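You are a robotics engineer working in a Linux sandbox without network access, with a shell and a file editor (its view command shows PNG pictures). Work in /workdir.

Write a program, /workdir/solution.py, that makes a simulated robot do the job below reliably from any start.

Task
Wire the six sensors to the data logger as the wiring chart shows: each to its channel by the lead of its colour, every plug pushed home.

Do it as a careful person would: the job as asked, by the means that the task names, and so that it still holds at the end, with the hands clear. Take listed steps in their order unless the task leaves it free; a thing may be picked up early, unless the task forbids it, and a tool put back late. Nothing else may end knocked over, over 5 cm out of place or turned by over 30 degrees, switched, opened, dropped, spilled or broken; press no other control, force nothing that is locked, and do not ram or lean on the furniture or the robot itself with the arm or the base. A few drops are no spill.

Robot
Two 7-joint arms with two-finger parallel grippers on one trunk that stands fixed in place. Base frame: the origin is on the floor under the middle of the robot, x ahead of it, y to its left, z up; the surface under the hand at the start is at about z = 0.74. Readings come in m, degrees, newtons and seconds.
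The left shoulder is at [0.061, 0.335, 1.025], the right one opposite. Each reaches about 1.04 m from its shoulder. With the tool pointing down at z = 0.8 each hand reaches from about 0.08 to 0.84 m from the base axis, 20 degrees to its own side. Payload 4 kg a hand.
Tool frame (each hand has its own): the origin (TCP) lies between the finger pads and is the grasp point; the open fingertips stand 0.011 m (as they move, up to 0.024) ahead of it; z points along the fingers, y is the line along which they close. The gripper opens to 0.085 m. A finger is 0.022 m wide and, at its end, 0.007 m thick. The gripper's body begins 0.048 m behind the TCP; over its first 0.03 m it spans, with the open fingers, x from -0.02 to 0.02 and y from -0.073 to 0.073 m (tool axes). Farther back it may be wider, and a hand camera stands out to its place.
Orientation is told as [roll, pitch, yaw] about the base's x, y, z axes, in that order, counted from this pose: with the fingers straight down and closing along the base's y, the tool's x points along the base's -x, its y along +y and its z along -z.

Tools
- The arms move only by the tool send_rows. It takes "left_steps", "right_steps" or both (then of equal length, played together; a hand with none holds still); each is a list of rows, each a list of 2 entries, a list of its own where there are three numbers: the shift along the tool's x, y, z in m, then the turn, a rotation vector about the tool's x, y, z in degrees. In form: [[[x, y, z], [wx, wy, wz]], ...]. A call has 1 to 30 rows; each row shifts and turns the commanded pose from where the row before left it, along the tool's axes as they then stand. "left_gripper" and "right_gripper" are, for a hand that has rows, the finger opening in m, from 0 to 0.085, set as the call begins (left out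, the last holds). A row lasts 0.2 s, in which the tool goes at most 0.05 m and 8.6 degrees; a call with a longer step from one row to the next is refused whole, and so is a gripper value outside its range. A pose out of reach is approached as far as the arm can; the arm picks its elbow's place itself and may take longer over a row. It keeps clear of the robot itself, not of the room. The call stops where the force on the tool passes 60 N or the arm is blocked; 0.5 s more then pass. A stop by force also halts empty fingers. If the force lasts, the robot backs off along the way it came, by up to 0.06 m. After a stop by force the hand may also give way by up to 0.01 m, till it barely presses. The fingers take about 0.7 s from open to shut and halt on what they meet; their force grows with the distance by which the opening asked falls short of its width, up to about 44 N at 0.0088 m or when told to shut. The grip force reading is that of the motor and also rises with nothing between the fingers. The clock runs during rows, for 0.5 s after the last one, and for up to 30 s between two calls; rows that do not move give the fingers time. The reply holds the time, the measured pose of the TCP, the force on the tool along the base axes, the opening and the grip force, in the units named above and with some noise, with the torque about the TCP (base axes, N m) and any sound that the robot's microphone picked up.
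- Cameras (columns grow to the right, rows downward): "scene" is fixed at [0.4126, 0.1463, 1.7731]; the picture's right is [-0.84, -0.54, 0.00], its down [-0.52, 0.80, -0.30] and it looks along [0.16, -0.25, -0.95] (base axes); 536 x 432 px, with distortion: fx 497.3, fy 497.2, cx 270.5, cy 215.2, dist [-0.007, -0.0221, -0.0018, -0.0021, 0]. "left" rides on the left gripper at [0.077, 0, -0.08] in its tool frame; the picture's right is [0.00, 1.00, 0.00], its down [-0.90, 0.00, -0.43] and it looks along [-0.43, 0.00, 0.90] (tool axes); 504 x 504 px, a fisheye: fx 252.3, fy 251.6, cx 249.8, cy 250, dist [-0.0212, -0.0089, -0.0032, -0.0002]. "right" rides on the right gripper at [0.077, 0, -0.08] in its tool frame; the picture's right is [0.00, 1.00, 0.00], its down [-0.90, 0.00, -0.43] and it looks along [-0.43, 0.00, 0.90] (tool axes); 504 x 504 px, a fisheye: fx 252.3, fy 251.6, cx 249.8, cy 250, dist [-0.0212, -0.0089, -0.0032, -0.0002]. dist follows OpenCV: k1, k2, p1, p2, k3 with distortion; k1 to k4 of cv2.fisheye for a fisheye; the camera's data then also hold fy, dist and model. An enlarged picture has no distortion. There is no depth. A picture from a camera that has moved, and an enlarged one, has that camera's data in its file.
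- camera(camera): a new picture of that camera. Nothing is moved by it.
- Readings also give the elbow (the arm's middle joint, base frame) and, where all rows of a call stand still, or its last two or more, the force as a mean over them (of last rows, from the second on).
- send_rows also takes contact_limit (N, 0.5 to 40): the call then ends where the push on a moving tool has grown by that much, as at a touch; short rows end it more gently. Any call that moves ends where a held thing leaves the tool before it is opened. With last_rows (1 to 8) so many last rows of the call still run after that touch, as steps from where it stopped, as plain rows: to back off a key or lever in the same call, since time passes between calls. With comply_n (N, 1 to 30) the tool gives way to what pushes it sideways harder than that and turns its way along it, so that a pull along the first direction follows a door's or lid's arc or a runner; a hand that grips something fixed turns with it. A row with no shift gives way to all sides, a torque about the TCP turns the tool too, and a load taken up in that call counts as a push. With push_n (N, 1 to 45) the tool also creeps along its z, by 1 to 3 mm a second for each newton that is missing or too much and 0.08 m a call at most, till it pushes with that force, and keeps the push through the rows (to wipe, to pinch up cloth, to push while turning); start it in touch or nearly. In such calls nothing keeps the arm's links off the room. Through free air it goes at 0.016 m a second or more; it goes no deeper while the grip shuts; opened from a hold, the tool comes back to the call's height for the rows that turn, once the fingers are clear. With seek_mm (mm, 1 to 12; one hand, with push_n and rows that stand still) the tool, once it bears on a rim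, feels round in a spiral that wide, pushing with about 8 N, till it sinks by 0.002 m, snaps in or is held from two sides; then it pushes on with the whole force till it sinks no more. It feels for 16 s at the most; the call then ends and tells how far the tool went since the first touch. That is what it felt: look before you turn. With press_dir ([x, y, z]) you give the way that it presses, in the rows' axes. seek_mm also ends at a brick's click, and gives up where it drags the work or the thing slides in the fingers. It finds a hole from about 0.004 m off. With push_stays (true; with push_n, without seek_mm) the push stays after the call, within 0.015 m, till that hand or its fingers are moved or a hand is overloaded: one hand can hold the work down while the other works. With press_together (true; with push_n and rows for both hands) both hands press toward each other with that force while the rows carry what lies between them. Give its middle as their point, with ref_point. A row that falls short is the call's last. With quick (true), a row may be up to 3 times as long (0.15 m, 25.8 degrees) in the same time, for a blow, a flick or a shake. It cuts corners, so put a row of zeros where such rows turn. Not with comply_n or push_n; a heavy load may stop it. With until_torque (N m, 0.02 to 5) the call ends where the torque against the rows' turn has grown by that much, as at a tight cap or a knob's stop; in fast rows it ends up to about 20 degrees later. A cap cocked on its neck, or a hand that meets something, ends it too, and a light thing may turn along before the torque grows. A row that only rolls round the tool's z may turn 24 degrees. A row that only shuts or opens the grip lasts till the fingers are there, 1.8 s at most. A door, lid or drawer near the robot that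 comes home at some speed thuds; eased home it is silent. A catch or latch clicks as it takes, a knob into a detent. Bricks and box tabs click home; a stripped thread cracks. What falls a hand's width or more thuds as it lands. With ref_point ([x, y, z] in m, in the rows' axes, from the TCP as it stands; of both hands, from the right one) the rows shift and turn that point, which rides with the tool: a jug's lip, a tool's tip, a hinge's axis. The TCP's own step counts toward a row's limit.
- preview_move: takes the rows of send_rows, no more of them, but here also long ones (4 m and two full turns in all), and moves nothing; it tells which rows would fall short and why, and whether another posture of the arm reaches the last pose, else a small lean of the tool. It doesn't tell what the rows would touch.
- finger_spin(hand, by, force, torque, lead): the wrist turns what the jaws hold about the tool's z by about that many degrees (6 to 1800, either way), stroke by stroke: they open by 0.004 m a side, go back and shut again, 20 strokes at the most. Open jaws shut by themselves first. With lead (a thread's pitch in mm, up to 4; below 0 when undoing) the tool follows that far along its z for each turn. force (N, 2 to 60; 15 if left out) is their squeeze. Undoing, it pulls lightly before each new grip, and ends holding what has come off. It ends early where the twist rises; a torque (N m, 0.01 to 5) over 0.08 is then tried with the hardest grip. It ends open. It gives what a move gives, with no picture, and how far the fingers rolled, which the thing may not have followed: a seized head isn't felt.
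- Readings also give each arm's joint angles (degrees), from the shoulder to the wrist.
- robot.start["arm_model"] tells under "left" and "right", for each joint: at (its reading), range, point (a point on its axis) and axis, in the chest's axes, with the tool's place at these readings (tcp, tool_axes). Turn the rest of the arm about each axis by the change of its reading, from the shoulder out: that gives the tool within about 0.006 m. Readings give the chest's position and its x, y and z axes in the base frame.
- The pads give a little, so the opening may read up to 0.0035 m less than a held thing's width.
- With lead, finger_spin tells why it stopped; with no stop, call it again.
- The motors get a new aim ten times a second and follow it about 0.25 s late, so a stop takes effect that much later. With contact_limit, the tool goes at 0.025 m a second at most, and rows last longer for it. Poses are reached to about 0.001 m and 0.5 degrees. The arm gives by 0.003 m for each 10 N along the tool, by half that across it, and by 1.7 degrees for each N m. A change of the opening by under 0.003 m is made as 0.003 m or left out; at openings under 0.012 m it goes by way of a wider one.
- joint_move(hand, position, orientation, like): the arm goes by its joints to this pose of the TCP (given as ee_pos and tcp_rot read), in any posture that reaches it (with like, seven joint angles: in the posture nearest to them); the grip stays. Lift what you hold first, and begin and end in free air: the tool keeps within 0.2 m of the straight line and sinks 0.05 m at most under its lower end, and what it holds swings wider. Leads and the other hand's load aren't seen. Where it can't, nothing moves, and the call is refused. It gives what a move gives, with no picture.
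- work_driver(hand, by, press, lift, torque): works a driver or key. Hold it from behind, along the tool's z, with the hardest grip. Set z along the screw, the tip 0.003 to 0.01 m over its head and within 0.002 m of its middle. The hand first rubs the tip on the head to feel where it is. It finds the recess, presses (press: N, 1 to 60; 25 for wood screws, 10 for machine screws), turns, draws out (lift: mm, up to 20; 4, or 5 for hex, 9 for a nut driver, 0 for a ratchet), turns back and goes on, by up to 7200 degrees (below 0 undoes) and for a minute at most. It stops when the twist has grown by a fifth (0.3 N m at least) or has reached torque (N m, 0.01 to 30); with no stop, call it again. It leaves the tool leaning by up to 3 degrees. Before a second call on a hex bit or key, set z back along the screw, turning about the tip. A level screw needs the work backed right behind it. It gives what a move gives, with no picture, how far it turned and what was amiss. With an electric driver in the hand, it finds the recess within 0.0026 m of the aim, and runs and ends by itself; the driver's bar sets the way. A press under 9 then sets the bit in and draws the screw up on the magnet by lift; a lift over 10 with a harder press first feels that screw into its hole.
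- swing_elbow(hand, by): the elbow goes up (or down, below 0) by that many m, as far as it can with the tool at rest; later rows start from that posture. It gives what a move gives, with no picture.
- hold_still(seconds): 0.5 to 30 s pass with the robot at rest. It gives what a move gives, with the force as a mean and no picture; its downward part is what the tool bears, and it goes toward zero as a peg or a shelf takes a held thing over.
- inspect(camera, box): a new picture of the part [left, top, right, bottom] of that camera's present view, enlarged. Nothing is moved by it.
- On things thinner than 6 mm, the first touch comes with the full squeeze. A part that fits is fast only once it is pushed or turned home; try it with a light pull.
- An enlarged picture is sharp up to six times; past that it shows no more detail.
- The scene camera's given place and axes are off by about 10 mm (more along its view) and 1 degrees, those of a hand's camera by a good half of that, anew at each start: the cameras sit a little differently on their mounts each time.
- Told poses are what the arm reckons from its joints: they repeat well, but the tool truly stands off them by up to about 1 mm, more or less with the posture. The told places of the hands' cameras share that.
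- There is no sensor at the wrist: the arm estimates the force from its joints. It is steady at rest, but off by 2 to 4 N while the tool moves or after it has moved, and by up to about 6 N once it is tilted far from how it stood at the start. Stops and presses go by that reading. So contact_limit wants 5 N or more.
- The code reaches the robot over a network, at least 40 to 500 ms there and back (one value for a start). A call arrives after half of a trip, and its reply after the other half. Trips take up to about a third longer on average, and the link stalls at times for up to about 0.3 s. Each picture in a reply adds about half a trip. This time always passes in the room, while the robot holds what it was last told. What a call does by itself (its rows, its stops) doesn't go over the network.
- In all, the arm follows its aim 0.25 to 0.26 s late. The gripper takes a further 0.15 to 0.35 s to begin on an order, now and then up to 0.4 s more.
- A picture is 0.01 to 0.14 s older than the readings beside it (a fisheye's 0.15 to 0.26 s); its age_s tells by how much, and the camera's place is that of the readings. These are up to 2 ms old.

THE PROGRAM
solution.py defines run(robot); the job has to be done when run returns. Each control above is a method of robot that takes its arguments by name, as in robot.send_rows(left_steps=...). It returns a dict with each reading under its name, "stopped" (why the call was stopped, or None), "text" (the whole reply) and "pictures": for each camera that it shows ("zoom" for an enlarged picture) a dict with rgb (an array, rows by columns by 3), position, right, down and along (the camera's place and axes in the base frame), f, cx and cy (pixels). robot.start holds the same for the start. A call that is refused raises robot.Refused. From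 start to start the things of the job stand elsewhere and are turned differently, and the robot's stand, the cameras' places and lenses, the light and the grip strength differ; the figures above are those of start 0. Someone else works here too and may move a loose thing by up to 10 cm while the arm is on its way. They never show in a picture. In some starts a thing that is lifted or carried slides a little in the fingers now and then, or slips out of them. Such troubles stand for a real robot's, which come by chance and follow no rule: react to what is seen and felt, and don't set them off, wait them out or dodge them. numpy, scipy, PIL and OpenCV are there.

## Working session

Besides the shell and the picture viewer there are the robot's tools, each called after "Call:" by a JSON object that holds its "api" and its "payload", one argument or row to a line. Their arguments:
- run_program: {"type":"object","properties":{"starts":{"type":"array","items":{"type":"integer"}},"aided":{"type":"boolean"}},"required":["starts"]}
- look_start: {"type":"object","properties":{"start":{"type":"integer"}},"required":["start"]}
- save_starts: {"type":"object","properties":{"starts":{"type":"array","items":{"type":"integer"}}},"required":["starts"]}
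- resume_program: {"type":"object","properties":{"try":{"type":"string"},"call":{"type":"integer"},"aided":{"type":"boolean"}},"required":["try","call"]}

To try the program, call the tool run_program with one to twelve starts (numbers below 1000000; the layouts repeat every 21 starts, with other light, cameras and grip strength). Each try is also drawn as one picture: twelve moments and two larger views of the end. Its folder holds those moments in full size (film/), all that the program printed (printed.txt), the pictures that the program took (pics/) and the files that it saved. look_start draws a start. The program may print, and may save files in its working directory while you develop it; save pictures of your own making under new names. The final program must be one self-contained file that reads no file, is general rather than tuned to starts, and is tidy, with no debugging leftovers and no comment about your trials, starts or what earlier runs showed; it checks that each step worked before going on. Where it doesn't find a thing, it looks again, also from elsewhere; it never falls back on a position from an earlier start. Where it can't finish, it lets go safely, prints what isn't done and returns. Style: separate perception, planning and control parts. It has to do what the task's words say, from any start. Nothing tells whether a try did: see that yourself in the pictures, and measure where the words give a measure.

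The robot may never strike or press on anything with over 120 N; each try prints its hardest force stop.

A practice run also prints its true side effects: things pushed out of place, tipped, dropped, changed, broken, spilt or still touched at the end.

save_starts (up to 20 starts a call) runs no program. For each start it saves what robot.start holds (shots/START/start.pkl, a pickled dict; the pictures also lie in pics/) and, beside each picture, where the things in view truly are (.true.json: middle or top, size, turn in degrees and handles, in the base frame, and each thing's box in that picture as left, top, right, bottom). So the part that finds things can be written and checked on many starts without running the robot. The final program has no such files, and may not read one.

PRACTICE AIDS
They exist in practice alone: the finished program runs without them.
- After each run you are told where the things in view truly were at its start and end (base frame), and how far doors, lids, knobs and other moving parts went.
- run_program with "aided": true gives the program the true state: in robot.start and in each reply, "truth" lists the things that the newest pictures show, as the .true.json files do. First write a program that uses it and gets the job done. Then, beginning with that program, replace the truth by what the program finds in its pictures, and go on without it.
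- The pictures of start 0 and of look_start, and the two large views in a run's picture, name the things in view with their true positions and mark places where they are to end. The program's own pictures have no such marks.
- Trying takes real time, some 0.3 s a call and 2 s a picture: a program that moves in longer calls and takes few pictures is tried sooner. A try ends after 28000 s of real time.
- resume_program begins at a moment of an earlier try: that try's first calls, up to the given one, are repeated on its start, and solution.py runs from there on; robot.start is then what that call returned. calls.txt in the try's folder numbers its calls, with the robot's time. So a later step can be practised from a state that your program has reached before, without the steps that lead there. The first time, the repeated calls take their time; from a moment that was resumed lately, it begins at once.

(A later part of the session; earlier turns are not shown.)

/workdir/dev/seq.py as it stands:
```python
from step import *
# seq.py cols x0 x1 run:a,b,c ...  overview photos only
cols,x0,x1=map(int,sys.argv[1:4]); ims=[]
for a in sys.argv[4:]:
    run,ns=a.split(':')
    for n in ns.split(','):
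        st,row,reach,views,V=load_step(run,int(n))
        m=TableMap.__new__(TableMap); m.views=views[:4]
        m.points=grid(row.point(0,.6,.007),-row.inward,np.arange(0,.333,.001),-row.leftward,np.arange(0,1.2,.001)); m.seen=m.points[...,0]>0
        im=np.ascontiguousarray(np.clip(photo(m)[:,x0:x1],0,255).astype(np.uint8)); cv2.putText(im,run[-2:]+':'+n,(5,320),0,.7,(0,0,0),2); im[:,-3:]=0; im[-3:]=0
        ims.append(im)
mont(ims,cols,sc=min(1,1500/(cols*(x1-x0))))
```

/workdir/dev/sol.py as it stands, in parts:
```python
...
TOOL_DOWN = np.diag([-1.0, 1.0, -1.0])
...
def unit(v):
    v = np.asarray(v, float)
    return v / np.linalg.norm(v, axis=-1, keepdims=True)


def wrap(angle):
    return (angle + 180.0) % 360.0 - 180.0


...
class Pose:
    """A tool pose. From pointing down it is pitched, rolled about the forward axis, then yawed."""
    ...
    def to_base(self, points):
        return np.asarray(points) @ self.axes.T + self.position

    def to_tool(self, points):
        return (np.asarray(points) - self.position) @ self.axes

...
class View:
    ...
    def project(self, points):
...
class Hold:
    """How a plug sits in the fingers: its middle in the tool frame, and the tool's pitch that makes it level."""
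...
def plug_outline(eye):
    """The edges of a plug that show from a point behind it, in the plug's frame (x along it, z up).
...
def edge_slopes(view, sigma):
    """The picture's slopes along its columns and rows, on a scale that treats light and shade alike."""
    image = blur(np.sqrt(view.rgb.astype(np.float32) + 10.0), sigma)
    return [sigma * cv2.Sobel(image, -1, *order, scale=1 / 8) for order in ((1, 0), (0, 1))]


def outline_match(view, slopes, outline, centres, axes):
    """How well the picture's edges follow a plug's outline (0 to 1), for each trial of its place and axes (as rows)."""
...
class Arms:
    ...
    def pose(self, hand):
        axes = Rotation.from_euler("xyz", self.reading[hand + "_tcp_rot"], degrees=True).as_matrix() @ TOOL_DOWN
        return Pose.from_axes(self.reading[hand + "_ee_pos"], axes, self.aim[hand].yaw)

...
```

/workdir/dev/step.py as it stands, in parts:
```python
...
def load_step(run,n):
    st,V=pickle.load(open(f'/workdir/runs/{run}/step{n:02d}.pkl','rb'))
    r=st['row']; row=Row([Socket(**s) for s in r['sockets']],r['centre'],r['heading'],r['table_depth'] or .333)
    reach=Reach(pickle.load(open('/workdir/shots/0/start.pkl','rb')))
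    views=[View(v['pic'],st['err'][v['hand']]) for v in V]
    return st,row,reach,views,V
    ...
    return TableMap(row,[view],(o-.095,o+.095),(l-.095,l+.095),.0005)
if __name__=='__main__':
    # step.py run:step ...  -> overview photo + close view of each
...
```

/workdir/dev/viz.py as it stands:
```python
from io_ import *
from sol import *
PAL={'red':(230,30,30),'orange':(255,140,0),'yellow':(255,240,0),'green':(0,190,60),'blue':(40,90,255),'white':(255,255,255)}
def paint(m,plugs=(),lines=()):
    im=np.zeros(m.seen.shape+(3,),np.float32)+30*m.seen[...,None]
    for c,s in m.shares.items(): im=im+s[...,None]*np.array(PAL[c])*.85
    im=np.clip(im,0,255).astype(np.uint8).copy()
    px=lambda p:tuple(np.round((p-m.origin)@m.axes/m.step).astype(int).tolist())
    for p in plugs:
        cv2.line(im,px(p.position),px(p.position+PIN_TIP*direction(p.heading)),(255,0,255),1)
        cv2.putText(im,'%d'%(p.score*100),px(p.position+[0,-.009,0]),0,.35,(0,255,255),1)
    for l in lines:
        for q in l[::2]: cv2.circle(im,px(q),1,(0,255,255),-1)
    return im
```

```bash
cd /workdir
python dev/brief.py 027_start56 027_start42 027_start53 | cut -c1-130; echo; for r in runs/027_*; do python dev/brief.py $(basename $r) | grep -E 'FAIL|NOT-IN|THUD|POP|LEFT|gone|nosnap|PRESS|None|REFUSED' | sed "s/^/$(basename $r | cut -c10-) /" | cut -c1-130; done | grep -vE '^(56|42|53) '
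```

```text
## 027_start56
1 ............ W(524,82 h-19 s.89)>park ryogb {R<o O<r} l b2 ok lay(438 229 y12) 
2 ............ W(537,135 h-29 s.89)>park ryogb {R<o O<r} l b2 ok lay(468 190 y-4) 
3 ............ W(469,195 h-6 s.84)>park ryob {R<o O<r} l b2 ok lay(408 109 y13) 
4 ............ R(508,-26 h7 s.89)>c {R<o O<r G<w} r b2 ok IN 
5 ....R....... R(501,299 h69 s.90)>s l b2 ok IN 
6 R...R....... Y(476,-285 h-2 s.90)>s r b2 ok IN 
7 R.Y.R....... Y(396,-240 h-94 s.87)>c r b2 ok IN 
8 R.YYR....... B(547,-461 h-19 s.91)>park o {O<y} r b2 ok lay(419 -430 y11) 
9 R.YYR....... O(537,-145 h-60 s.88)>s {O<y} r b2 ok IN 
10 R.YYR......O O(465,-161 h69 s.92)>c {G<w} r b2 ok IN 
11 R.YYR..O...O W(414,112 h-14 s.93)>c r b2 ok IN 
12 R.YYR..OW..O W(430,-536 h-59 s.90)>s {B<w} r b39 ok lay(405 -463 y-9) 
13 R.YYR..OW..O W(444,-490 h-31 s.83)>s gone r b49 FAIL 
14 R.YYR..OW..O W(442,-489 h-32 s.81)>s r b54 ok lay(405 -501 y-43) 
15 R.YYR..OW..O W(445,-539 h-39 s.89)>s r b2 ok NOT-IN lay(440 -466 y-34) 
16 R.YYR..OW..O B(405,-387 h22 s.75)>park wg r b2 FAIL 
17 R.YYR..OW..O B(404,-388 h22 s.73)>park wg r b2 ok lay(381 -234 y52) 
18 R.YYR..OW..O W(505,-255 h-146 s.49)>s GOFAIL r b29 FAIL 
19 R.YYR..OW..O W(277,-318 h-141 s.00)>s {W<b} r b29 ok lay(356 -331 y-15) 
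20 R.YYR..OW..O LIMBER B(537,-418 h-50 s.90)>park wg {B<or W<b} r b2 ok lay(469 -517 y-19) 
21 R.YYR..OW..O W(366,-409 h-82 s.69)>s {B<ow W<b} r b2 FAIL 
22 R.YYR..OW..O LIMBER W(362,-411 h-87 s.72)>s {B<ow W<b} r b2 FAIL 
23 R.YYR..OW..O B(499,-522 h-102 s.93)>c {B<orw W<b} r b2 ok nosnap nosnap NOT-IN lay(509 -141 y24) 
24 R.YYR..OW..O W(552,-464 h-71 s.90)>s r b49 ok lay(483 -371 y-50) 
25 R.YYR..OW..O W(546,-428 h-34 s.92)>s r b2 ok IN 
26 R.YYR..OW.WO B(398,-451 h-107 s.89)>s r b2 ok IN 
27 R.YYR..OWBWO B(413,-125 h110 s.80)>c r b2 ok IN 
28 R.YYRB.OWBWO G(408,166 h12 s.79)>c l b34 ok lay(370 204 y10) 
29 R.YYRB.OWBWO G(406,140 h0 s.82)>s l b2 ok IN 
30 RGYYRB.OWBWO G(353,-148 h-94 s.84)>c r b2 ok IN 
31 RGYYRBGOWBWO -0.2 1.4 -0.8 -1.6 -0.6 0.4 -1.4 -0.2 -0.0 -1.0 -1.0 -0.4 real seconds 4389 
## 027_start42
REFUSED joint_move it found no way there; nothing moved
1 ............ REFUSED joint_move it found no way there; nothing moved LIMBER B(579,-402 h29 s.89)>park or {R<o} r b2 ok lay(518 -
2 ............ LIMBER Y(614,-355 h-4 s.91)>park orbw {R<o} r b2 ok lay(458 -388 y-13) 
3 ............ B(601,-457 h27 s.84)>park or {R<o} r b2 ok lay(538 -489 y-8) 
4 ............ Y(617,-295 h-6 s.89)>park orbw {R<o} r b2 ok lay(568 -91 y18) 
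5 ............ O(627,-215 h3 s.90)>s {R<oy} r b2 ok IN 
6 ...........O O(549,-262 h47 s.88)>c {R<y O<r Y<or} r b2 ok IN 
7 .......O...O W(531,12 h-13 s.92)>c {R<oy Y<or} r b2 ok IN 
8 .......OW..O W(505,-577 h-74 s.92)>s {R<y Y<or} r b2 ok NOT-IN lay(610 -535 y-43) 
9 .......OW..O W(614,-541 h-39 s.95)>s {R<oy Y<or} r b2 ok IN 
10 .......OW.WO Y(574,-95 h34 s.89)>c {R<oy Y<or} l b2 ok IN 
11 ...Y...OW.WO R(581,-49 h25 s.88)>park yg {G<y} r b2 ok lay(508 -81 y14) 
12 ...Y...OW.WO Y(558,318 h70 s.91)>s {G<y} l b2 ok IN 
13 ..YY...OW.WO G(618,241 h-12 s.89)>s l b2 ok IN 
14 .GYY...OW.WO G(585,-138 h-66 s.84)>c {G<y} r b2 ok IN 
15 .GYY..GOW.WO R(514,-85 h19 s.90)>c r b2 ok IN 
16 .GYYR.GOW.WO R(530,263 h55 s.90)>s l b2 ok IN 
17 RGYYR.GOW.WO B(545,-494 h11 s.90)>c r b2 ok IN 
18 RGYYRBGOW.WO B(466,-440 h-94 s.91)>s r b2 ok IN 
19 RGYYRBGOWBWO -2.0 -0.4 -1.0 -1.0 -1.4 -1.4 -1.4 -1.2 -0.8 -0.8 -1.6 -0.8 real seconds 3085 
## 027_start53
REFUSED joint_move it found no way there; nothing moved
1 ............ REFUSED joint_move it found no way there; nothing moved LIMBER W(519,213 h-2 s.89)>park yob r b2 ok lay(359 241 y-5
2 ............ LIMBER R(510,142 h0 s.93)>park yobwg r b2 ok lay(389 260 y0) 
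3 ............ W(394,197 h-31 s.89)>park yob {W<o} l b2 ok lay(399 53 y-32) 
4 ............ Y(511,-155 h-5 s.89)>s {R<w O<r W<r} l b2 ok IN 
5 ..Y......... Y(411,-101 h-85 s.89)>c {R<oy O<ry W<ry} l b2 ok IN 
6 ..YY........ B(498,-266 h17 s.91)>park o {R<w W<r} r b2 ok lay(408 -218 y-10) 
7 ..YY........ B(502,-318 h0 s.93)>park o {R<w O<r W<r} r b2 ok lay(438 -337 y-17) 
8 ..YY........ O(501,-79 h-11 s.91)>c {R<w O<r W<r} r b2 ok IN 
9 ..YY...O.... O(393,-385 h-77 s.93)>s {R<w W<r} r b2 ok IN 
10 ..YY...O...O B(442,-339 h-17 s.91)>c {R<w W<r} r b2 ok IN 
11 ..YY.B.O...O B(367,-283 h-86 s.87)>s {R<w W<r} r b2 ok IN 
12 ..YY.B.O.B.O W(500,270 h4 s.87)>c {R<w W<r} r b2 ok IN 
13 ..YY.B.OWB.O W(403,-401 h-90 s.93)>s r b2 ok IN 
14 ..YY.B.OWBWO G(503,392 h-6 s.89)>park r l b2 ok lay(479 429 y13) 
15 ..YY.B.OWBWO G(485,333 h7 s.89)>park r l b2 ok lay(420 334 y-39) 
16 ..YY.B.OWBWO R(505,71 h-13 s.92)>s l b2 ok IN 
17 R.YY.B.OWBWO R(422,67 h-85 s.94)>c l b2 ok IN 
18 R.YYRB.OWBWO G(426,332 h-38 s.88)>s l b2 ok IN 
19 RGYYRB.OWBWO G(374,-21 h-88 s.85)>c l b2 ok IN 
20 RGYYRBGOWBWO -0.2 -0.4 0.2 -0.2 -0.6 -0.6 -1.0 -0.8 -1.2 -1.4 -1.6 -1.8 real seconds 3090 
```

```bash
cd /workdir && awk '/==== step 13/,/==== step 24/' runs/027_start56/log.txt | grep -vE 'joints|choose_errand|shut |let_go|offset_of.*\[.*=> \[' | sed -E 's/stopped in row [0-9]+ \((left|right) hand\): the force on the tool changed by as m[a-z]*/TOUCH/' | cut -c1-175; echo; awk '/==== step 8/,/==== step 9/' runs/027_start42/log.txt | grep -vE 'joints|choose_errand' | cut -c1-190; cd dev; python seq.py 3 560 1200 027_start56:12,13,14,15,16,17,18,19,20,21,22,23,24,25,26
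```

```text
 356  1031  ==== step 13 take_step R.YYR..OW..O 
 367  1045  choose_move E(white[442.5 -488.4] h-33 s0.80->white-sensor) => M(right G(b49 P([402.0 -459.6 764.5] y-50 p-4)) P([430.5 -525.8 789.5] y-43 p-4) P([408.7 -505.2 765
 369  1048   offset_of white [402.8 -460.6 746.8] -49.6036 => None
 369  1048  take right white[442.5 -488.4] h-33 s0.80 G(b49 P([402.0 -459.6 764.5] y-50 p-4)) => None
 369  1048  ==== step 14 take_step R.YYR..OW..O 
 380  1063  choose_move E(white[442.7 -488.8] h-32 s0.79->white-sensor) => M(right G(b54 P([399.1 -456.2 764.5] y-57 p-4)) P([426.9 -522.4 789.5] y-43 p-4) P([405.1 -501.8 765
 383  1070    > ('r', '[401.2 -454.4 765.0]', [-2.1, 1.0, 2.1], 0.0145) TOUCH None
 383  1070   lower right P([401.4 -454.8 761.5] y-57 p-4) => 0.0035
 384  1072    > ('r', '[401.1 -454.5 765.0]', [-2.1, 0.9, 1.2], 0.0023) None None
 385  1077  take right white[442.7 -488.8] h-32 s0.79 G(b54 P([399.1 -456.2 764.5] y-57 p-4)) => H([-49.9 0.0 22.1] p-4.0)
 387  1092   lower right P([405.1 -501.8 765.5] y-43 p-4) => 0.0005
 390  1107  put_down right (P([426.9 -522.4 789.5] y-43 p-4), P([405.1 -501.8 765.5] y-43 p-4)) => None
 390  1107  ==== step 15 take_step R.YYR..OW..O 
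 401  1121  choose_move E(white[445.3 -537.8] h-39 s0.83->white-sensor) => M(right G(b2 P([440.6 -534.0 765.5] y-39 p-12)) P([415.9 -513.7 773.5] y-39 p-12))
 404  1127   lower right P([441.2 -533.4 762.5] y-39 p-12) => 0.0031
 405  1129    > ('r', '[441.6 -533.5 765.9]', [-1.4, 0.7, 8.5], 0.0139) None None
 406  1132  take right white[445.3 -537.8] h-39 s0.83 G(b2 P([440.6 -534.0 765.5] y-39 p-12)) => H([-1.8 -0.0 19.6] p-12.0)
 408  1145   fit_hold P([546.5 -419.4 803.3] y-0 p-12) H([-1.8 -0.0 19.6] p-12.0) => (H([-4.3 0.5 14.1] p-35.9), 0.5411)
 408  1145  plug_in right (P([415.9 -513.7 773.5] y-39 p-12)) white-sensor H([-1.8 -0.0 19.6] p-12.0) => False
 410  1162   lower right P([440.0 -466.2 766.5] y-34 p-12) => -0.0003
 413  1176  put_down right (P([382.5 -428.1 790.5] y-34 p-12), P([440.0 -466.2 766.5] y-34 p-12)) => None
 413  1176  ==== step 16 take_step R.YYR..OW..O 
 424  1190  choose_move E(blue[405.6 -387.0] h22 s0.81->x-park wg) => M(right G(b2 P([400.1 -389.3 765.5] y22 p-12)) P([349.1 -275.1 790.5] y52 p-12) P([381.2 -234.3 766.5] y5
 427  1196    > ('r', '[400.3 -389.3 771.4]', [-1.4, -0.4, 2.2], 0.0208) TOUCH None
 427  1196   lower right P([400.2 -389.6 762.5] y22 p-12) => 0.0089
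 430  1209  take right blue[405.6 -387.0] h22 s0.81 G(b2 P([400.1 -389.3 765.5] y22 p-12)) => None
 430  1209  ==== step 17 take_step R.YYR..OW..O 
 441  1223  choose_move E(blue[405.8 -386.8] h22 s0.79->x-park wg) => M(right G(b2 P([400.3 -389.0 765.5] y22 p-12)) P([349.3 -275.3 790.5] y52 p-12) P([381.2 -234.3 766.5] y5
 444  1229    > ('r', '[400.1 -389.3 765.8]', [-1.2, 0.9, 1.7], 0.0208) TOUCH None
 444  1229   lower right P([400.5 -389.4 762.5] y22 p-12) => 0.0033
 445  1231    > ('r', '[400.5 -389.7 766.0]', [0.3, 0.4, 0.9], 0.0135) None None
 446  1234  take right blue[405.8 -386.8] h22 s0.79 G(b2 P([400.3 -389.0 765.5] y22 p-12)) => H([-2.2 0.0 19.9] p-12.0)
 448  1249   lower right P([381.2 -234.3 766.5] y52 p-12) => -0.0000
 451  1263  put_down right (P([349.3 -275.3 790.5] y52 p-12), P([381.2 -234.3 766.5] y52 p-12)) => None
 451  1263  ==== step 18 take_step R.YYR..OW..O 
 462  1278  choose_move E(white[497.4 -258.6] h-147 s0.50->white-sensor) => M(right G(b29 P([520.5 -243.8 764.5] y33 p-4)) P([515.2 -322.0 789.5] y95 p-4) P([512.5 -292.1 765.
 465  1284    > ('r', '[520.9 -243.4 765.0]', [-0.5, 0.9, 3.1], 0.0145) TOUCH None
 465  1284   lower right P([520.7 -244.1 761.5] y33 p-4) => 0.0035
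 466  1286    > ('r', '[521.0 -243.6 765.1]', [-0.4, 0.5, 2.2], 0.002) None None
 467  1288   > ('r', '[517.7 -243.9 772.3]', [4.2, 0.1, 0.0], 0.002) TOUCH None
 467  1288   GO FAILED ('right', 'P([490.5 -243.8 772.5] y33 p-4)', 'P([517.7 -243.9 772.3] y32 p-5)', [-23.4, 54.7, -53.8, 105.7, -120.0, -47.5, -28.4])
 470  1303  take right white[497.4 -258.6] h-147 s0.50 G(b29 P([520.5 -243.8 764.5] y33 p-4)) => None
 470  1303  ==== step 19 take_step R.YYR..OW..O 
 481  1317  choose_move E(white[277.0 -318.5] h-141 s0.00->white-sensor) => M(right G(b29 P([300.8 -300.5 764.5] y-151 p-4)) P([385.0 -339.6 789.5] y-15 p-4) P([356.1 -331.6 7
 484  1326    > ('r', '[301.1 -301.8 764.8]', [-0.5, 0.8, 3.4], 0.0139) TOUCH None
 484  1326   lower right P([301.5 -301.7 761.5] y-151 p-4) => 0.0033
 485  1328    > ('r', '[301.1 -301.8 764.9]', [-0.3, 0.8, 2.4], 0.0036) None None
 486  1332  take right white[277.0 -318.5] h-141 s0.00 G(b29 P([300.8 -300.5 764.5] y-151 p-4)) => H([-27.9 0.0 20.1] p-4.0)
 488  1344   lower right P([356.1 -331.6 765.5] y-15 p-4) => 0.0007
 491  1359  put_down right (P([385.0 -339.6 789.5] y-15 p-4), P([356.1 -331.6 765.5] y-15 p-4)) => None
 491  1359  ==== step 20 take_step R.YYR..OW..O 
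 493  1363  limber_up right P([420.0 -500.0 1120.0] y-15 p0) => None
 504  1378  choose_move E(blue[537.2 -418.5] h-50 s0.88->x-park wg) => M(right G(b2 P([533.3 -413.9 765.5] y-50 p-12)) P([469.1 -517.4 790.5] y-19 p-12) P([469.4 -517.5 766.5]
 507  1384   lower right P([533.6 -413.7 762.5] y-50 p-12) => 0.0033
 508  1387    > ('r', '[535.0 -413.8 766.0]', [-1.6, 0.2, 7.7], 0.0135) None None
 509  1389  take right blue[537.2 -418.5] h-50 s0.88 G(b2 P([533.3 -413.9 765.5] y-50 p-12)) => H([-1.1 -0.0 19.7] p-12.0)
 511  1404   lower right P([469.4 -517.5 766.5] y-19 p-12) => -0.0004
 514  1418  put_down right (P([469.1 -517.4 790.5] y-19 p-12), P([469.4 -517.5 766.5] y-19 p-12)) => None
 514  1418  ==== step 21 take_step R.YYR..OW..O 
 525  1432  choose_move E(white[366.0 -407.6] h-84 s0.69->white-sensor) => M(right G(b2 P([365.4 -401.6 765.5] y-84 p-12)) P([362.3 -371.8 773.5] y-84 p-12))
 528  1439    > ('r', '[364.7 -401.5 766.8]', [-1.9, -1.0, 3.3], 0.0215) TOUCH None
 528  1439   lower right P([364.8 -401.7 762.5] y-84 p-12) => 0.0043
 529  1445    > ('r', '[365.4 -401.3 766.7]', [0.1, -1.3, 3.1], 0.0149) None None
 532  1460  take right white[366.0 -407.6] h-84 s0.69 G(b2 P([365.4 -401.6 765.5] y-84 p-12)) => None
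 532  1460  ==== step 22 take_step R.YYR..OW..O 
 534  1465  limber_up right P([420.0 -500.0 1120.0] y-15 p0) => None
 545  1480  choose_move E(white[362.3 -410.1] h-87 s0.70->white-sensor) => M(right G(b2 P([362.0 -404.1 765.5] y-87 p-12)) P([360.7 -374.1 773.5] y-87 p-12))
 548  1487    > ('r', '[362.2 -405.1 767.6]', [-0.8, 0.2, 3.4], 0.0205) TOUCH None
 548  1487   lower right P([361.3 -404.1 762.5] y-87 p-12) => 0.0051
 549  1494    > ('r', '[362.3 -404.5 768.5]', [0.2, 1.0, 4.9], 0.0149) None None
 552  1508  take right white[362.3 -410.1] h-87 s0.70 G(b2 P([362.0 -404.1 765.5] y-87 p-12)) => None
 552  1508  ==== step 23 take_step R.YYR..OW..O 
 563  1524  choose_move E(blue[497.7 -521.0] h-97 s0.95->blue-channel) => M(right G(b2 P([498.4 -515.0 765.5] y-97 p-12)) P([490.6 -530.1 1224.8] y-24 p-16) P([430.8 -305.8 10
 566  1532   lower right P([498.8 -515.1 762.5] y-97 p-12) => 0.0031
 567  1534    > ('r', '[499.6 -515.0 765.8]', [0.6, -1.2, 7.0], 0.0135) None None
 568  1537  take right blue[497.7 -521.0] h-97 s0.95 G(b2 P([498.4 -515.0 765.5] y-97 p-12)) => H([-2.1 -0.0 19.7] p-12.0)
 572  1593   fit_hold P([545.7 -109.0 803.9] y0 p-12) H([-2.1 -0.0 19.7] p-12.0) => (H([-7.9 0.4 15.8] p-37.7), 0.4669)
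 572  1593   ring [-0.0 0.5 0.3] 0.96
 575  1600    > ('r', '[571.3 -107.7 803.1]', [-17.9, -3.3, 4.7], 0.0135) None None
 576  1601    > ('r', '[571.6 -107.5 803.2]', [-26.3, -3.7, 6.5], 0.0135) None None
 577  1603    > ('r', '[571.8 -107.5 803.4]', [-33.4, -4.3, 9.0], 0.0135) None None
 578  1605    > ('r', '[572.9 -107.3 803.3]', [-40.2, -6.3, 12.1], 0.0135) None None
 579  1606    > ('r', '[574.0 -106.8 803.2]', [-41.3, -7.4, 12.9], 0.0135) None None
 579  1606   push right P([577.7 -109.0 803.9] y0 p-12) [1000.0 0.4 0.0] => False
 582  1612   fit_hold P([546.8 -108.6 804.2] y-0 p-12) H([-2.1 -0.0 19.7] p-12.0) => (H([-7.0 0.4 15.7] p-38.1), 0.4776)
 582  1612   ring [-0.0 0.3 0.2] 1.00
 585  1618    > ('r', '[573.2 -108.5 803.1]', [-13.4, -2.0, 3.4], 0.0135) None None
 586  1620    > ('r', '[573.5 -108.0 802.7]', [-22.5, -3.2, 5.8], 0.0135) None None
 587  1622    > ('r', '[573.7 -108.0 803.0]', [-31.4, -3.8, 8.1], 0.0135) None None
 588  1623    > ('r', '[573.7 -107.9 803.3]', [-38.7, -5.4, 10.3], 0.0135) None None
 589  1625    > ('r', '[574.1 -107.5 803.5]', [-43.5, -7.1, 12.8], 0.0135) None None
 589  1625   push right P([577.7 -109.2 803.8] y0 p-12) [1000.0 0.4 0.0] => False
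 590  1629  plug_in right (P([502.1 -485.3 839.8] y-97 p-12), P([491.6 -503.4 1089.8] y-21 p-12), P([491.6 -503.4 1309.8] y-21 p-28), P([491.1 -516.8 1309.8] y-23 p-28), P([49
 592  1640   lower right P([509.4 -141.9 766.5] y24 p-12) => -0.0002
 595  1654  put_down right (P([493.5 -149.0 790.5] y24 p-12), P([509.4 -141.9 766.5] y24 p-12)) => None
 595  1654  ==== step 24 take_step R.YYR..OW..O 

 230   667  ==== step 8 take_step .......OW..O 
 241   684  choose_move E(white[506.2 -577.2] h-74 s0.92->white-sensor) => M(right G(b2 P([504.5 -571.5 765.4] y-74 p-12)) P([495.8 -540.7 773.4] y-74 p-12))
 243   688   offset_of white [505.6 -575.3 746.6] -74.1100 => [-0.6 -0.2 -0.0]
 244   691   lower right P([503.9 -571.6 762.4] y-74 p-12) => 0.0034
 245   693    > ('r', '[503.6 -572.2 766.0]', [-1.6, 0.6, 8.5], 0.0135) None None
 245   693   shut right => None
 246   696  take right white[506.2 -577.2] h-74 s0.92 G(b2 P([504.5 -571.5 765.4] y-74 p-12)) => H([-1.3 0.0 19.9] p-12.0)
 248   710   fit_hold P([647.1 -420.2 803.4] y-0 p-12) H([-1.3 0.0 19.9] p-12.0) => (H([-4.4 -0.3 14.1] p-36.5), 0.4994)
 248   710  plug_in right (P([495.8 -540.7 773.4] y-74 p-12)) white-sensor H([-1.3 0.0 19.9] p-12.0) => False
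 250   726   lower right P([610.2 -535.8 766.4] y-43 p-12) => 0.0004
 253   741   let_go right 1.0196 => None
 253   741  put_down right (P([552.1 -480.9 790.4] y-43 p-12), P([610.2 -535.8 766.4] y-43 p-12)) => None
 253   741  ==== step 9 take_step .......OW..O 
```

View /workdir/tmp/a.png

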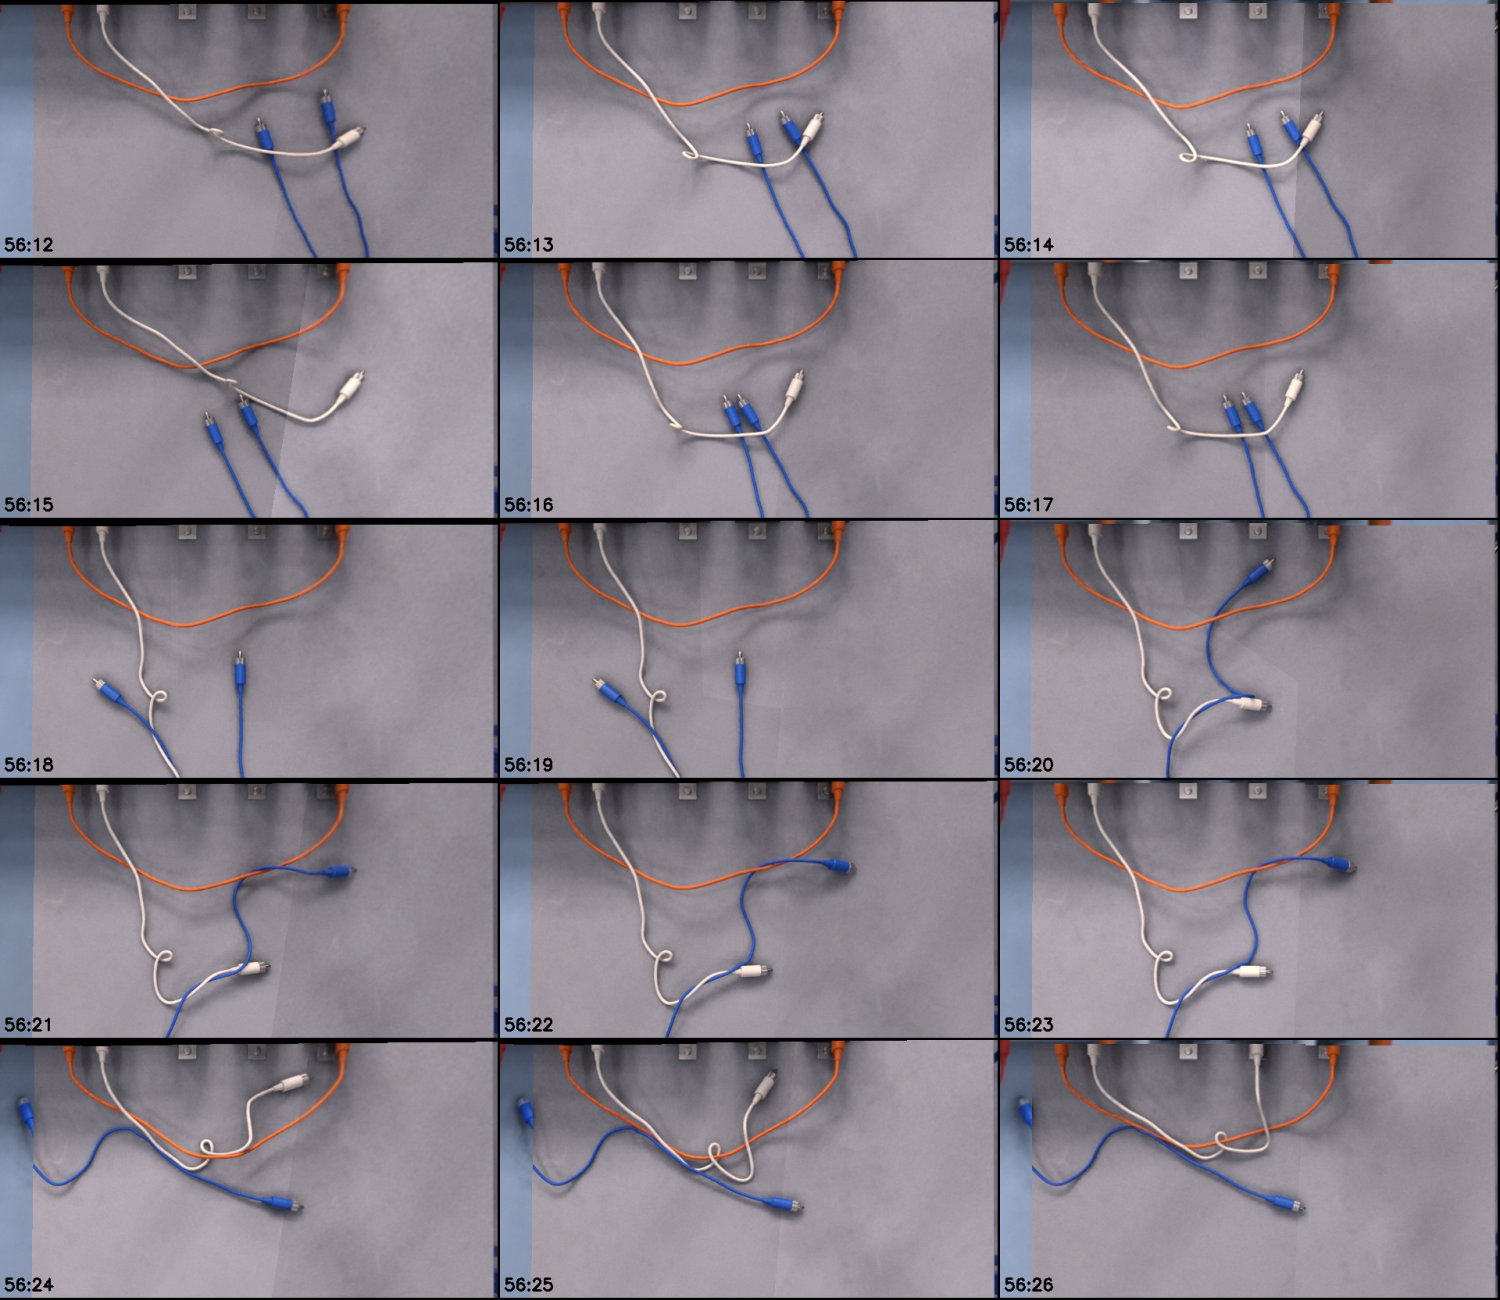

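```bash
cd /workdir && cat parts/35_held.py; cd dev && python - <<'EOF'
from step import *
ims=[]
for run,n,k in (('027_start56',15,-1),('027_start56',23,-2),('027_start42',8,-1),('027_start42',9,-1)):
    st,row,reach,views,V=load_step(run,n)
    v=views[k]; print(run,n,len(views),v.rgb.shape)
    ims.append(cv2.resize(v.rgb,(int(v.rgb.shape[1]*700/v.rgb.shape[0]),700),interpolation=cv2.INTER_AREA))
cv2.imwrite('/workdir/tmp/a.png',np.hstack(ims)[...,::-1])
EOF
cd ..; grep -h fit_hold runs/02[2-7]*/log.txt | python -c "
import sys,re,numpy as np
R=[]
for l in sys.stdin:
    m=re.search(r'=> \(H\(\[(\S+) (\S+) (\S+)\] p(\S+)\), (\S+)\)',l); R.append([float(x) for x in m.groups()])
R=np.array(R); print(len(R)); print('pitch',np.percentile(R[:,3],[0,1,2,5,25,50,75,95,100])); print('score',np.percentile(R[:,4],[0,1,2,5,25,50,75,95,100]))
print(R[(R[:,3]<-22)|(R[:,4]<.5)])"
```

```text
# =============================================================================
# Perception: a plug seen from close by
# =============================================================================

@dataclass
class Hold:
    """How a plug sits in the fingers: its middle in the tool frame, and the tool's pitch that makes it level."""
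    centre: np.ndarray
    pitch: float

    @property
    def axis(self):
        return Pose(np.zeros(3), pitch=self.pitch).axes[0]

    def point(self, along):
        return self.centre + along * self.axis


def plug_outline(eye):
    """The edges of a plug that show from a point behind it, in the plug's frame (x along it, z up).

    Returns points on them, their tangents, and weights that give each edge an equal say.
    """
    facing, reach = np.arctan2(eye[2], eye[1]), np.hypot(eye[1], eye[2])

    def surface(along, radius, angle):
        angle = facing + angle
        return np.column_stack(np.broadcast_arrays(along, radius * np.cos(angle), radius * np.sin(angle)))

    def rim(along, radius, first, last):
        return surface(along, radius, np.radians(np.linspace(first, last, 25)))

    def flank(rear, front, sign):
        slope = (front[1] - rear[1]) / (front[0] - rear[0])
        grazing = np.arccos(np.clip((rear[1] + slope * (eye[0] - rear[0])) / reach, -1.0, 1.0))
        return surface(*np.linspace(rear, front, 25).T, sign * grazing)

    edges = [(rim(BODY_FRONT, PLUG_RADIUS, -65, 65), 1.5), (rim(COLLAR_FRONT, COLLAR_RADIUS, -65, 65), 1.0),
             (rim(SHOULDER, PLUG_RADIUS, -70, 70), 1.0)]
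    for sign in (-1, 1):
        edges += [(flank((PLUG_TAIL, RELIEF_RADII[0]), (RELIEF_STEP, RELIEF_RADII[1]), sign), 0.6),
                  (rim(PLUG_TAIL, RELIEF_RADII[0], sign * 100, sign * 130), 0.2),
                  (rim(SHOULDER, PLUG_RADIUS, sign * 80, sign * 135), 0.9)]
    weights = np.concatenate([np.full(len(points), weight) for points, weight in edges])
    return (np.vstack([points for points, _ in edges]), np.vstack([np.gradient(points, axis=0) for points, _ in edges]),
            weights / weights.sum())


def edge_slopes(view, sigma):
    """The picture's slopes along its columns and rows, on a scale that treats light and shade alike."""
    image = blur(np.sqrt(view.rgb.astype(np.float32) + 10.0), sigma)
    return [sigma * cv2.Sobel(image, -1, *order, scale=1 / 8) for order in ((1, 0), (0, 1))]


def outline_match(view, slopes, outline, centres, axes):
    """How well the picture's edges follow a plug's outline (0 to 1), for each trial of its place and axes (as rows)."""
    points, tangents, weights = outline
    pixels = view.project(centres[:, None] + points @ axes)
    along = unit(view.project(centres[:, None] + (points + tangents) @ axes) - pixels)
    across = sample(slopes[0], pixels) * along[..., 1:] - sample(slopes[1], pixels) * along[..., :1]
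    strength = np.linalg.norm(across, axis=-1)
    return (strength / (strength + 0.5)) @ weights


def fit_hold(view, pose, guess):
    """Fit the held plug's outline, starting from a guess. Returns the hold and how well it fits."""
    eye = pose.to_tool(view.position)
    sight = unit((guess.centre - eye) * [1.0, 0.0, 1.0])
    shifts = np.array([np.cross([0.0, 1.0, 0.0], sight), sight, [0.0, 1.0, 0.0]]) / 1000
    outline = plug_outline(Pose(np.zeros(3), pitch=guess.pitch).axes @ (eye - guess.centre))

    def scores(trials, slopes):
        """Each trial is a shift across, along and beside the line of sight (mm) and a change of pitch."""
        axes = Rotation.from_euler("y", guess.pitch + trials[:, 3:], degrees=True).as_matrix() @ TOOL_DOWN @ pose.axes.T
        centres = pose.to_base(guess.centre + trials[:, :3] @ shifts)
        return outline_match(view, slopes, outline, centres, axes) - 0.0012 * trials[:, 1] ** 2

    trials = np.array(list(itertools.product(np.arange(-7, 7.1, 0.7), (-5, 0, 5), np.arange(-2.4, 2.5, 0.8),
                                             np.arange(-24, 25, 4))))
    coarse, fine = edge_slopes(view, 2.5), edge_slopes(view, 1.2)
    pattern = np.array(list(itertools.product((-1, 0, 1), repeat=4))) * [0.3, 2.0, 0.2, 1.2]
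    fits = []
    for best in trials[np.argsort(-scores(trials, coarse))[:3]]:
        for scale, slopes in [(1.0, coarse)] * 3 + [(0.5, fine)] * 3 + [(0.25, fine)] * 3 + [(0.1, fine)] * 3:
            values = scores(best + scale * pattern, slopes)
            best = best + scale * pattern[values.argmax()]
        fits.append((values.max(), best))
    score, best = max(fits, key=lambda fit: fit[0])
    return Hold(guess.centre + best[:3] @ shifts, guess.pitch + best[3]), float(score)


def fit_seat(view, row, socket):
    """How far the plug in a socket is from home, and how well its outline fits there."""
    axes = np.array([row.inward, row.leftward, UP])
    outline = plug_outline(axes @ (view.position - row.seat(socket)))
    depths, sideways = np.arange(-0.009, 0.003, 0.0002), np.arange(-0.002, 0.0021, 0.00025)
    trials = np.array(list(itertools.product(depths, sideways, [0.0])))
    scores = outline_match(view, edge_slopes(view, 1.5), outline, row.seat(socket) + trials @ axes, axes)
    return -float(trials[scores.argmax(), 0]), float(scores.max())
027_start56 15 7 (504, 504, 3)
027_start56 23 8 (504, 504, 3)
027_start42 8 7 (504, 504, 3)
027_start42 9 7 (504, 504, 3)
531
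pitch [-38.1  -26.46 -17.54 -13.95 -12.2  -11.8  -11.5  -10.8   -4.5 ]
score [0.4669  0.5129  0.526   0.54525 0.5818  0.6073  0.6385  0.6984  0.7425 ]
[[ -5.2     -0.3     14.8    -36.4      0.4943]
 [  1.6     -1.1     14.2    -29.1      0.6503]
 [ -4.4     -0.3     14.1    -36.5      0.4994]
 [ -4.3      0.5     14.1    -35.9      0.5411]
 [ -7.9      0.4     15.8    -37.7      0.4669]
 [ -7.       0.4     15.7    -38.1      0.4776]]
```

View /workdir/tmp/a.png

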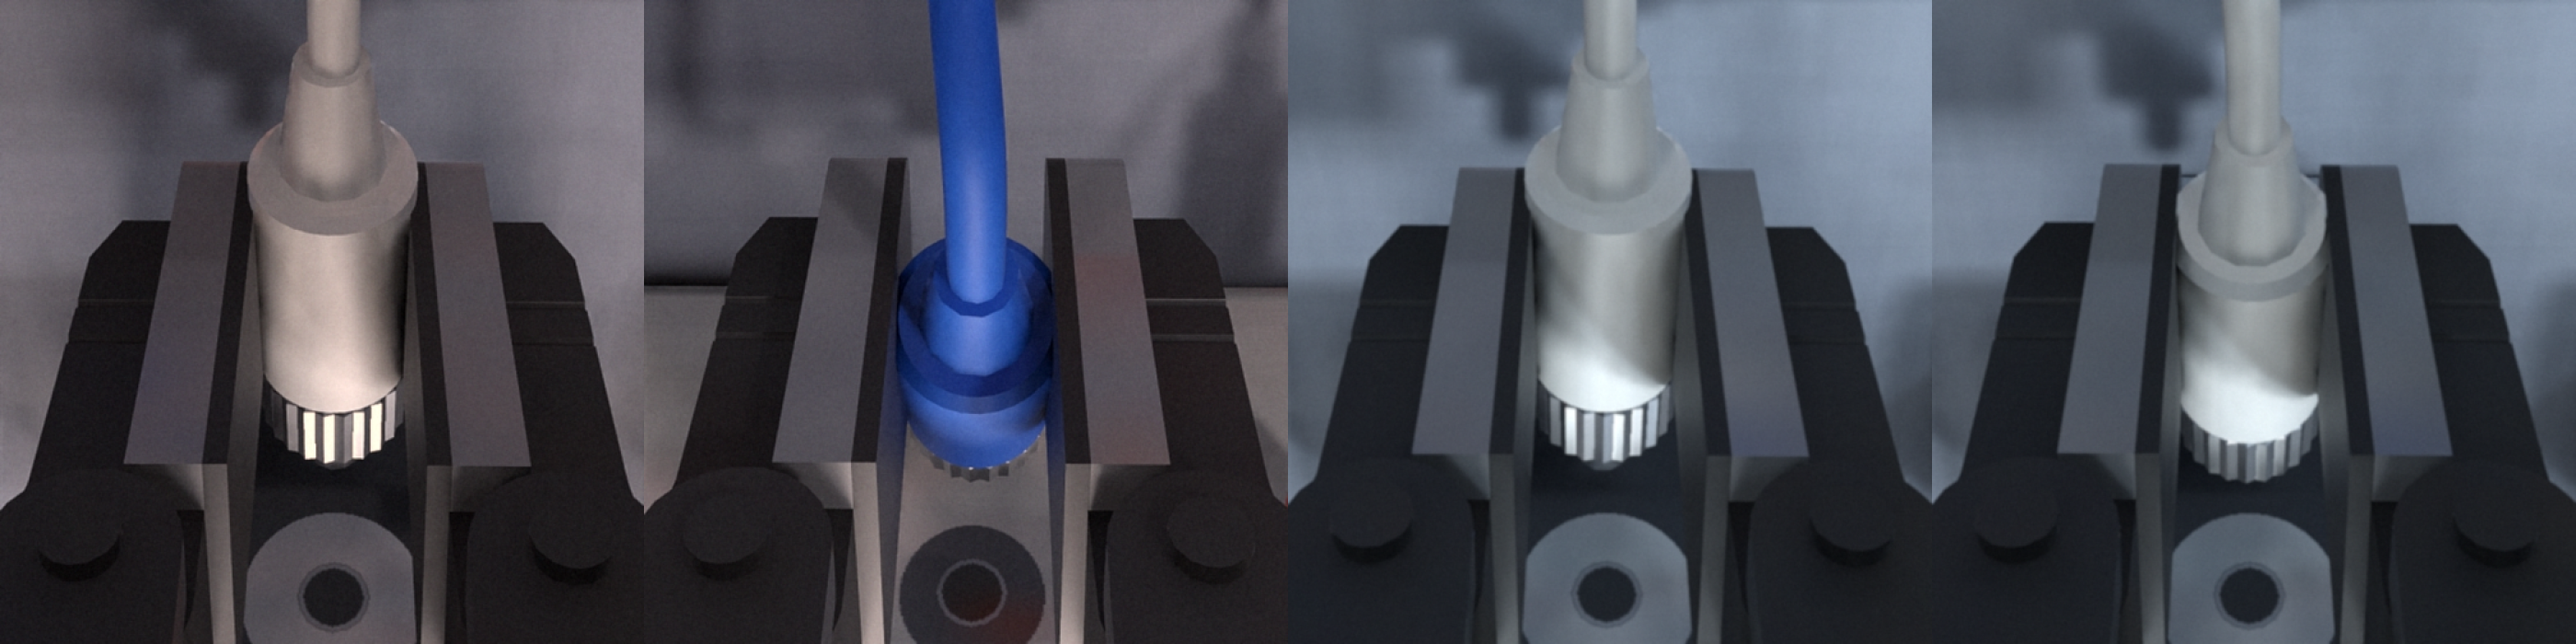

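```bash
cd /workdir/dev && grep -l 'p-36.4), 0.4943' ../runs/02*/log.txt; grep -l 'p-29.1), 0.6503' ../runs/02*/log.txt; cat > t17.py <<'EOF'
from step import *
import time
def wide(view,pose,guess):
    eye = pose.to_tool(view.position)
    res=[]
    coarse, fine = edge_slopes(view, 2.5), edge_slopes(view, 1.2)
    sight = unit((guess.centre - eye) * [1.0, 0.0, 1.0])
    shifts = np.array([np.cross([0.0, 1.0, 0.0], sight), sight, [0.0, 1.0, 0.0]]) / 1000
    for dp in range(-42,37,6):
        outline = plug_outline(Pose(np.zeros(3), pitch=guess.pitch+dp).axes @ (eye - guess.centre))
        def scores(trials, slopes):
            axes = Rotation.from_euler("y", guess.pitch + trials[:, 3:], degrees=True).as_matrix() @ TOOL_DOWN @ pose.axes.T
            return outline_match(view, slopes, outline, pose.to_base(guess.centre + trials[:, :3] @ shifts), axes)
        trials = np.array(list(itertools.product(np.arange(-12, 12.1, 0.7), np.arange(-16,17,4), np.arange(-1.6, 1.7, 0.8),(dp-2,dp+2))))
        pattern = np.array(list(itertools.product((-1, 0, 1), repeat=4))) * [0.3, 2.0, 0.2, 1.2]
        for best in trials[np.argsort(-scores(trials, coarse))[:2]]:
            for scale, slopes in [(1.0, coarse)] * 3 + [(0.5, fine)] * 3 + [(0.25, fine)] * 3 + [(0.1, fine)] * 3:
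                values = scores(best + scale * pattern, slopes); best = best + scale * pattern[values.argmax()]
            res.append((values.max(),best,Hold(guess.centre + best[:3] @ shifts, guess.pitch + best[3])))
    return sorted(res,key=lambda r:-r[0])
def draw(v,pose,h):
    im=v.rgb.copy(); eye=pose.to_tool(v.position); A=Pose(np.zeros(3),pitch=h.pitch).axes
    pts=plug_outline(A@(eye-h.centre))[0]
    for p in v.project(pose.to_base(h.centre+pts@A)): cv2.circle(im,tuple(int(round(x)) for x in p),1,(255,0,255),-1)
    return im
if __name__=='__main__':
  ims=[]
  for run,n,k in (('027_start56',15,-1),('027_start56',23,-2),('027_start42',8,-1),('027_start42',9,-1)):
    st,row,reach,views,V=load_step(run,n); v=views[k]; pose=Pose(**V[k]['pose'])
    r=wide(v,pose,Hold(np.array([-.0018,0,.0197]),-12.))
    print(run,n,[('%.3f'%s,b.round(1).tolist(),(h.centre*1000).round(1).tolist(),round(h.pitch)) for s,b,h in r[:7:2]])
    ims.append(draw(v,pose,r[0][2])[:,80:430])
  cv2.imwrite('/workdir/tmp/a.png',np.hstack(ims)[...,::-1])
EOF
python t17.py
```

```text
../runs/024_start39/log.txt
../runs/025_start36/log.txt
027_start56 15 [('0.645', [2.3, -3.0, 0.6, -0.7], [1.9, 0.6, 18.8], -13), ('0.645', [2.3, -2.9, 0.6, -0.6], [1.8, 0.6, 18.9], -13), ('0.644', [2.3, -2.8, 0.6, -0.6], [1.7, 0.6, 19.0], -13), ('0.560', [1.9, -6.3, 0.6, -3.3], [3.6, 0.6, 16.0], -15)]
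027_start56 23 [('0.487', [-7.0, 3.6, 0.6, -21.9], [-9.5, 0.6, 18.1], -34), ('0.468', [-3.7, -9.6, -0.2, -33.6], [1.4, -0.2, 9.9], -46), ('0.461', [-2.1, 15.2, 0.5, -44.4], [-13.0, 0.5, 30.2], -56), ('0.452', [0.3, 12.4, 0.5, -28.1], [-9.3, 0.5, 29.6], -40)]
027_start42 8 [('0.552', [2.4, -3.2, -0.3, -0.8], [2.1, -0.3, 18.7], -13), ('0.552', [2.4, -3.2, -0.3, -0.8], [2.1, -0.3, 18.7], -13), ('0.513', [-11.1, 27.1, -0.5, -32.8], [-27.2, -0.5, 34.2], -45), ('0.504', [-6.4, -5.0, -0.2, -29.2], [-3.7, -0.2, 11.8], -41)]
027_start42 9 [('0.525', [-6.7, -3.2, -0.4, -26.1], [-5.1, -0.4, 13.0], -38), ('0.510', [-0.2, 5.2, -0.4, -1.8], [-5.2, -0.4, 23.6], -14), ('0.510', [-0.2, 5.2, -0.4, -1.8], [-5.2, -0.4, 23.6], -14), ('0.500', [-1.1, 6.6, -0.3, -5.1], [-6.8, -0.3, 24.2], -17)]
```

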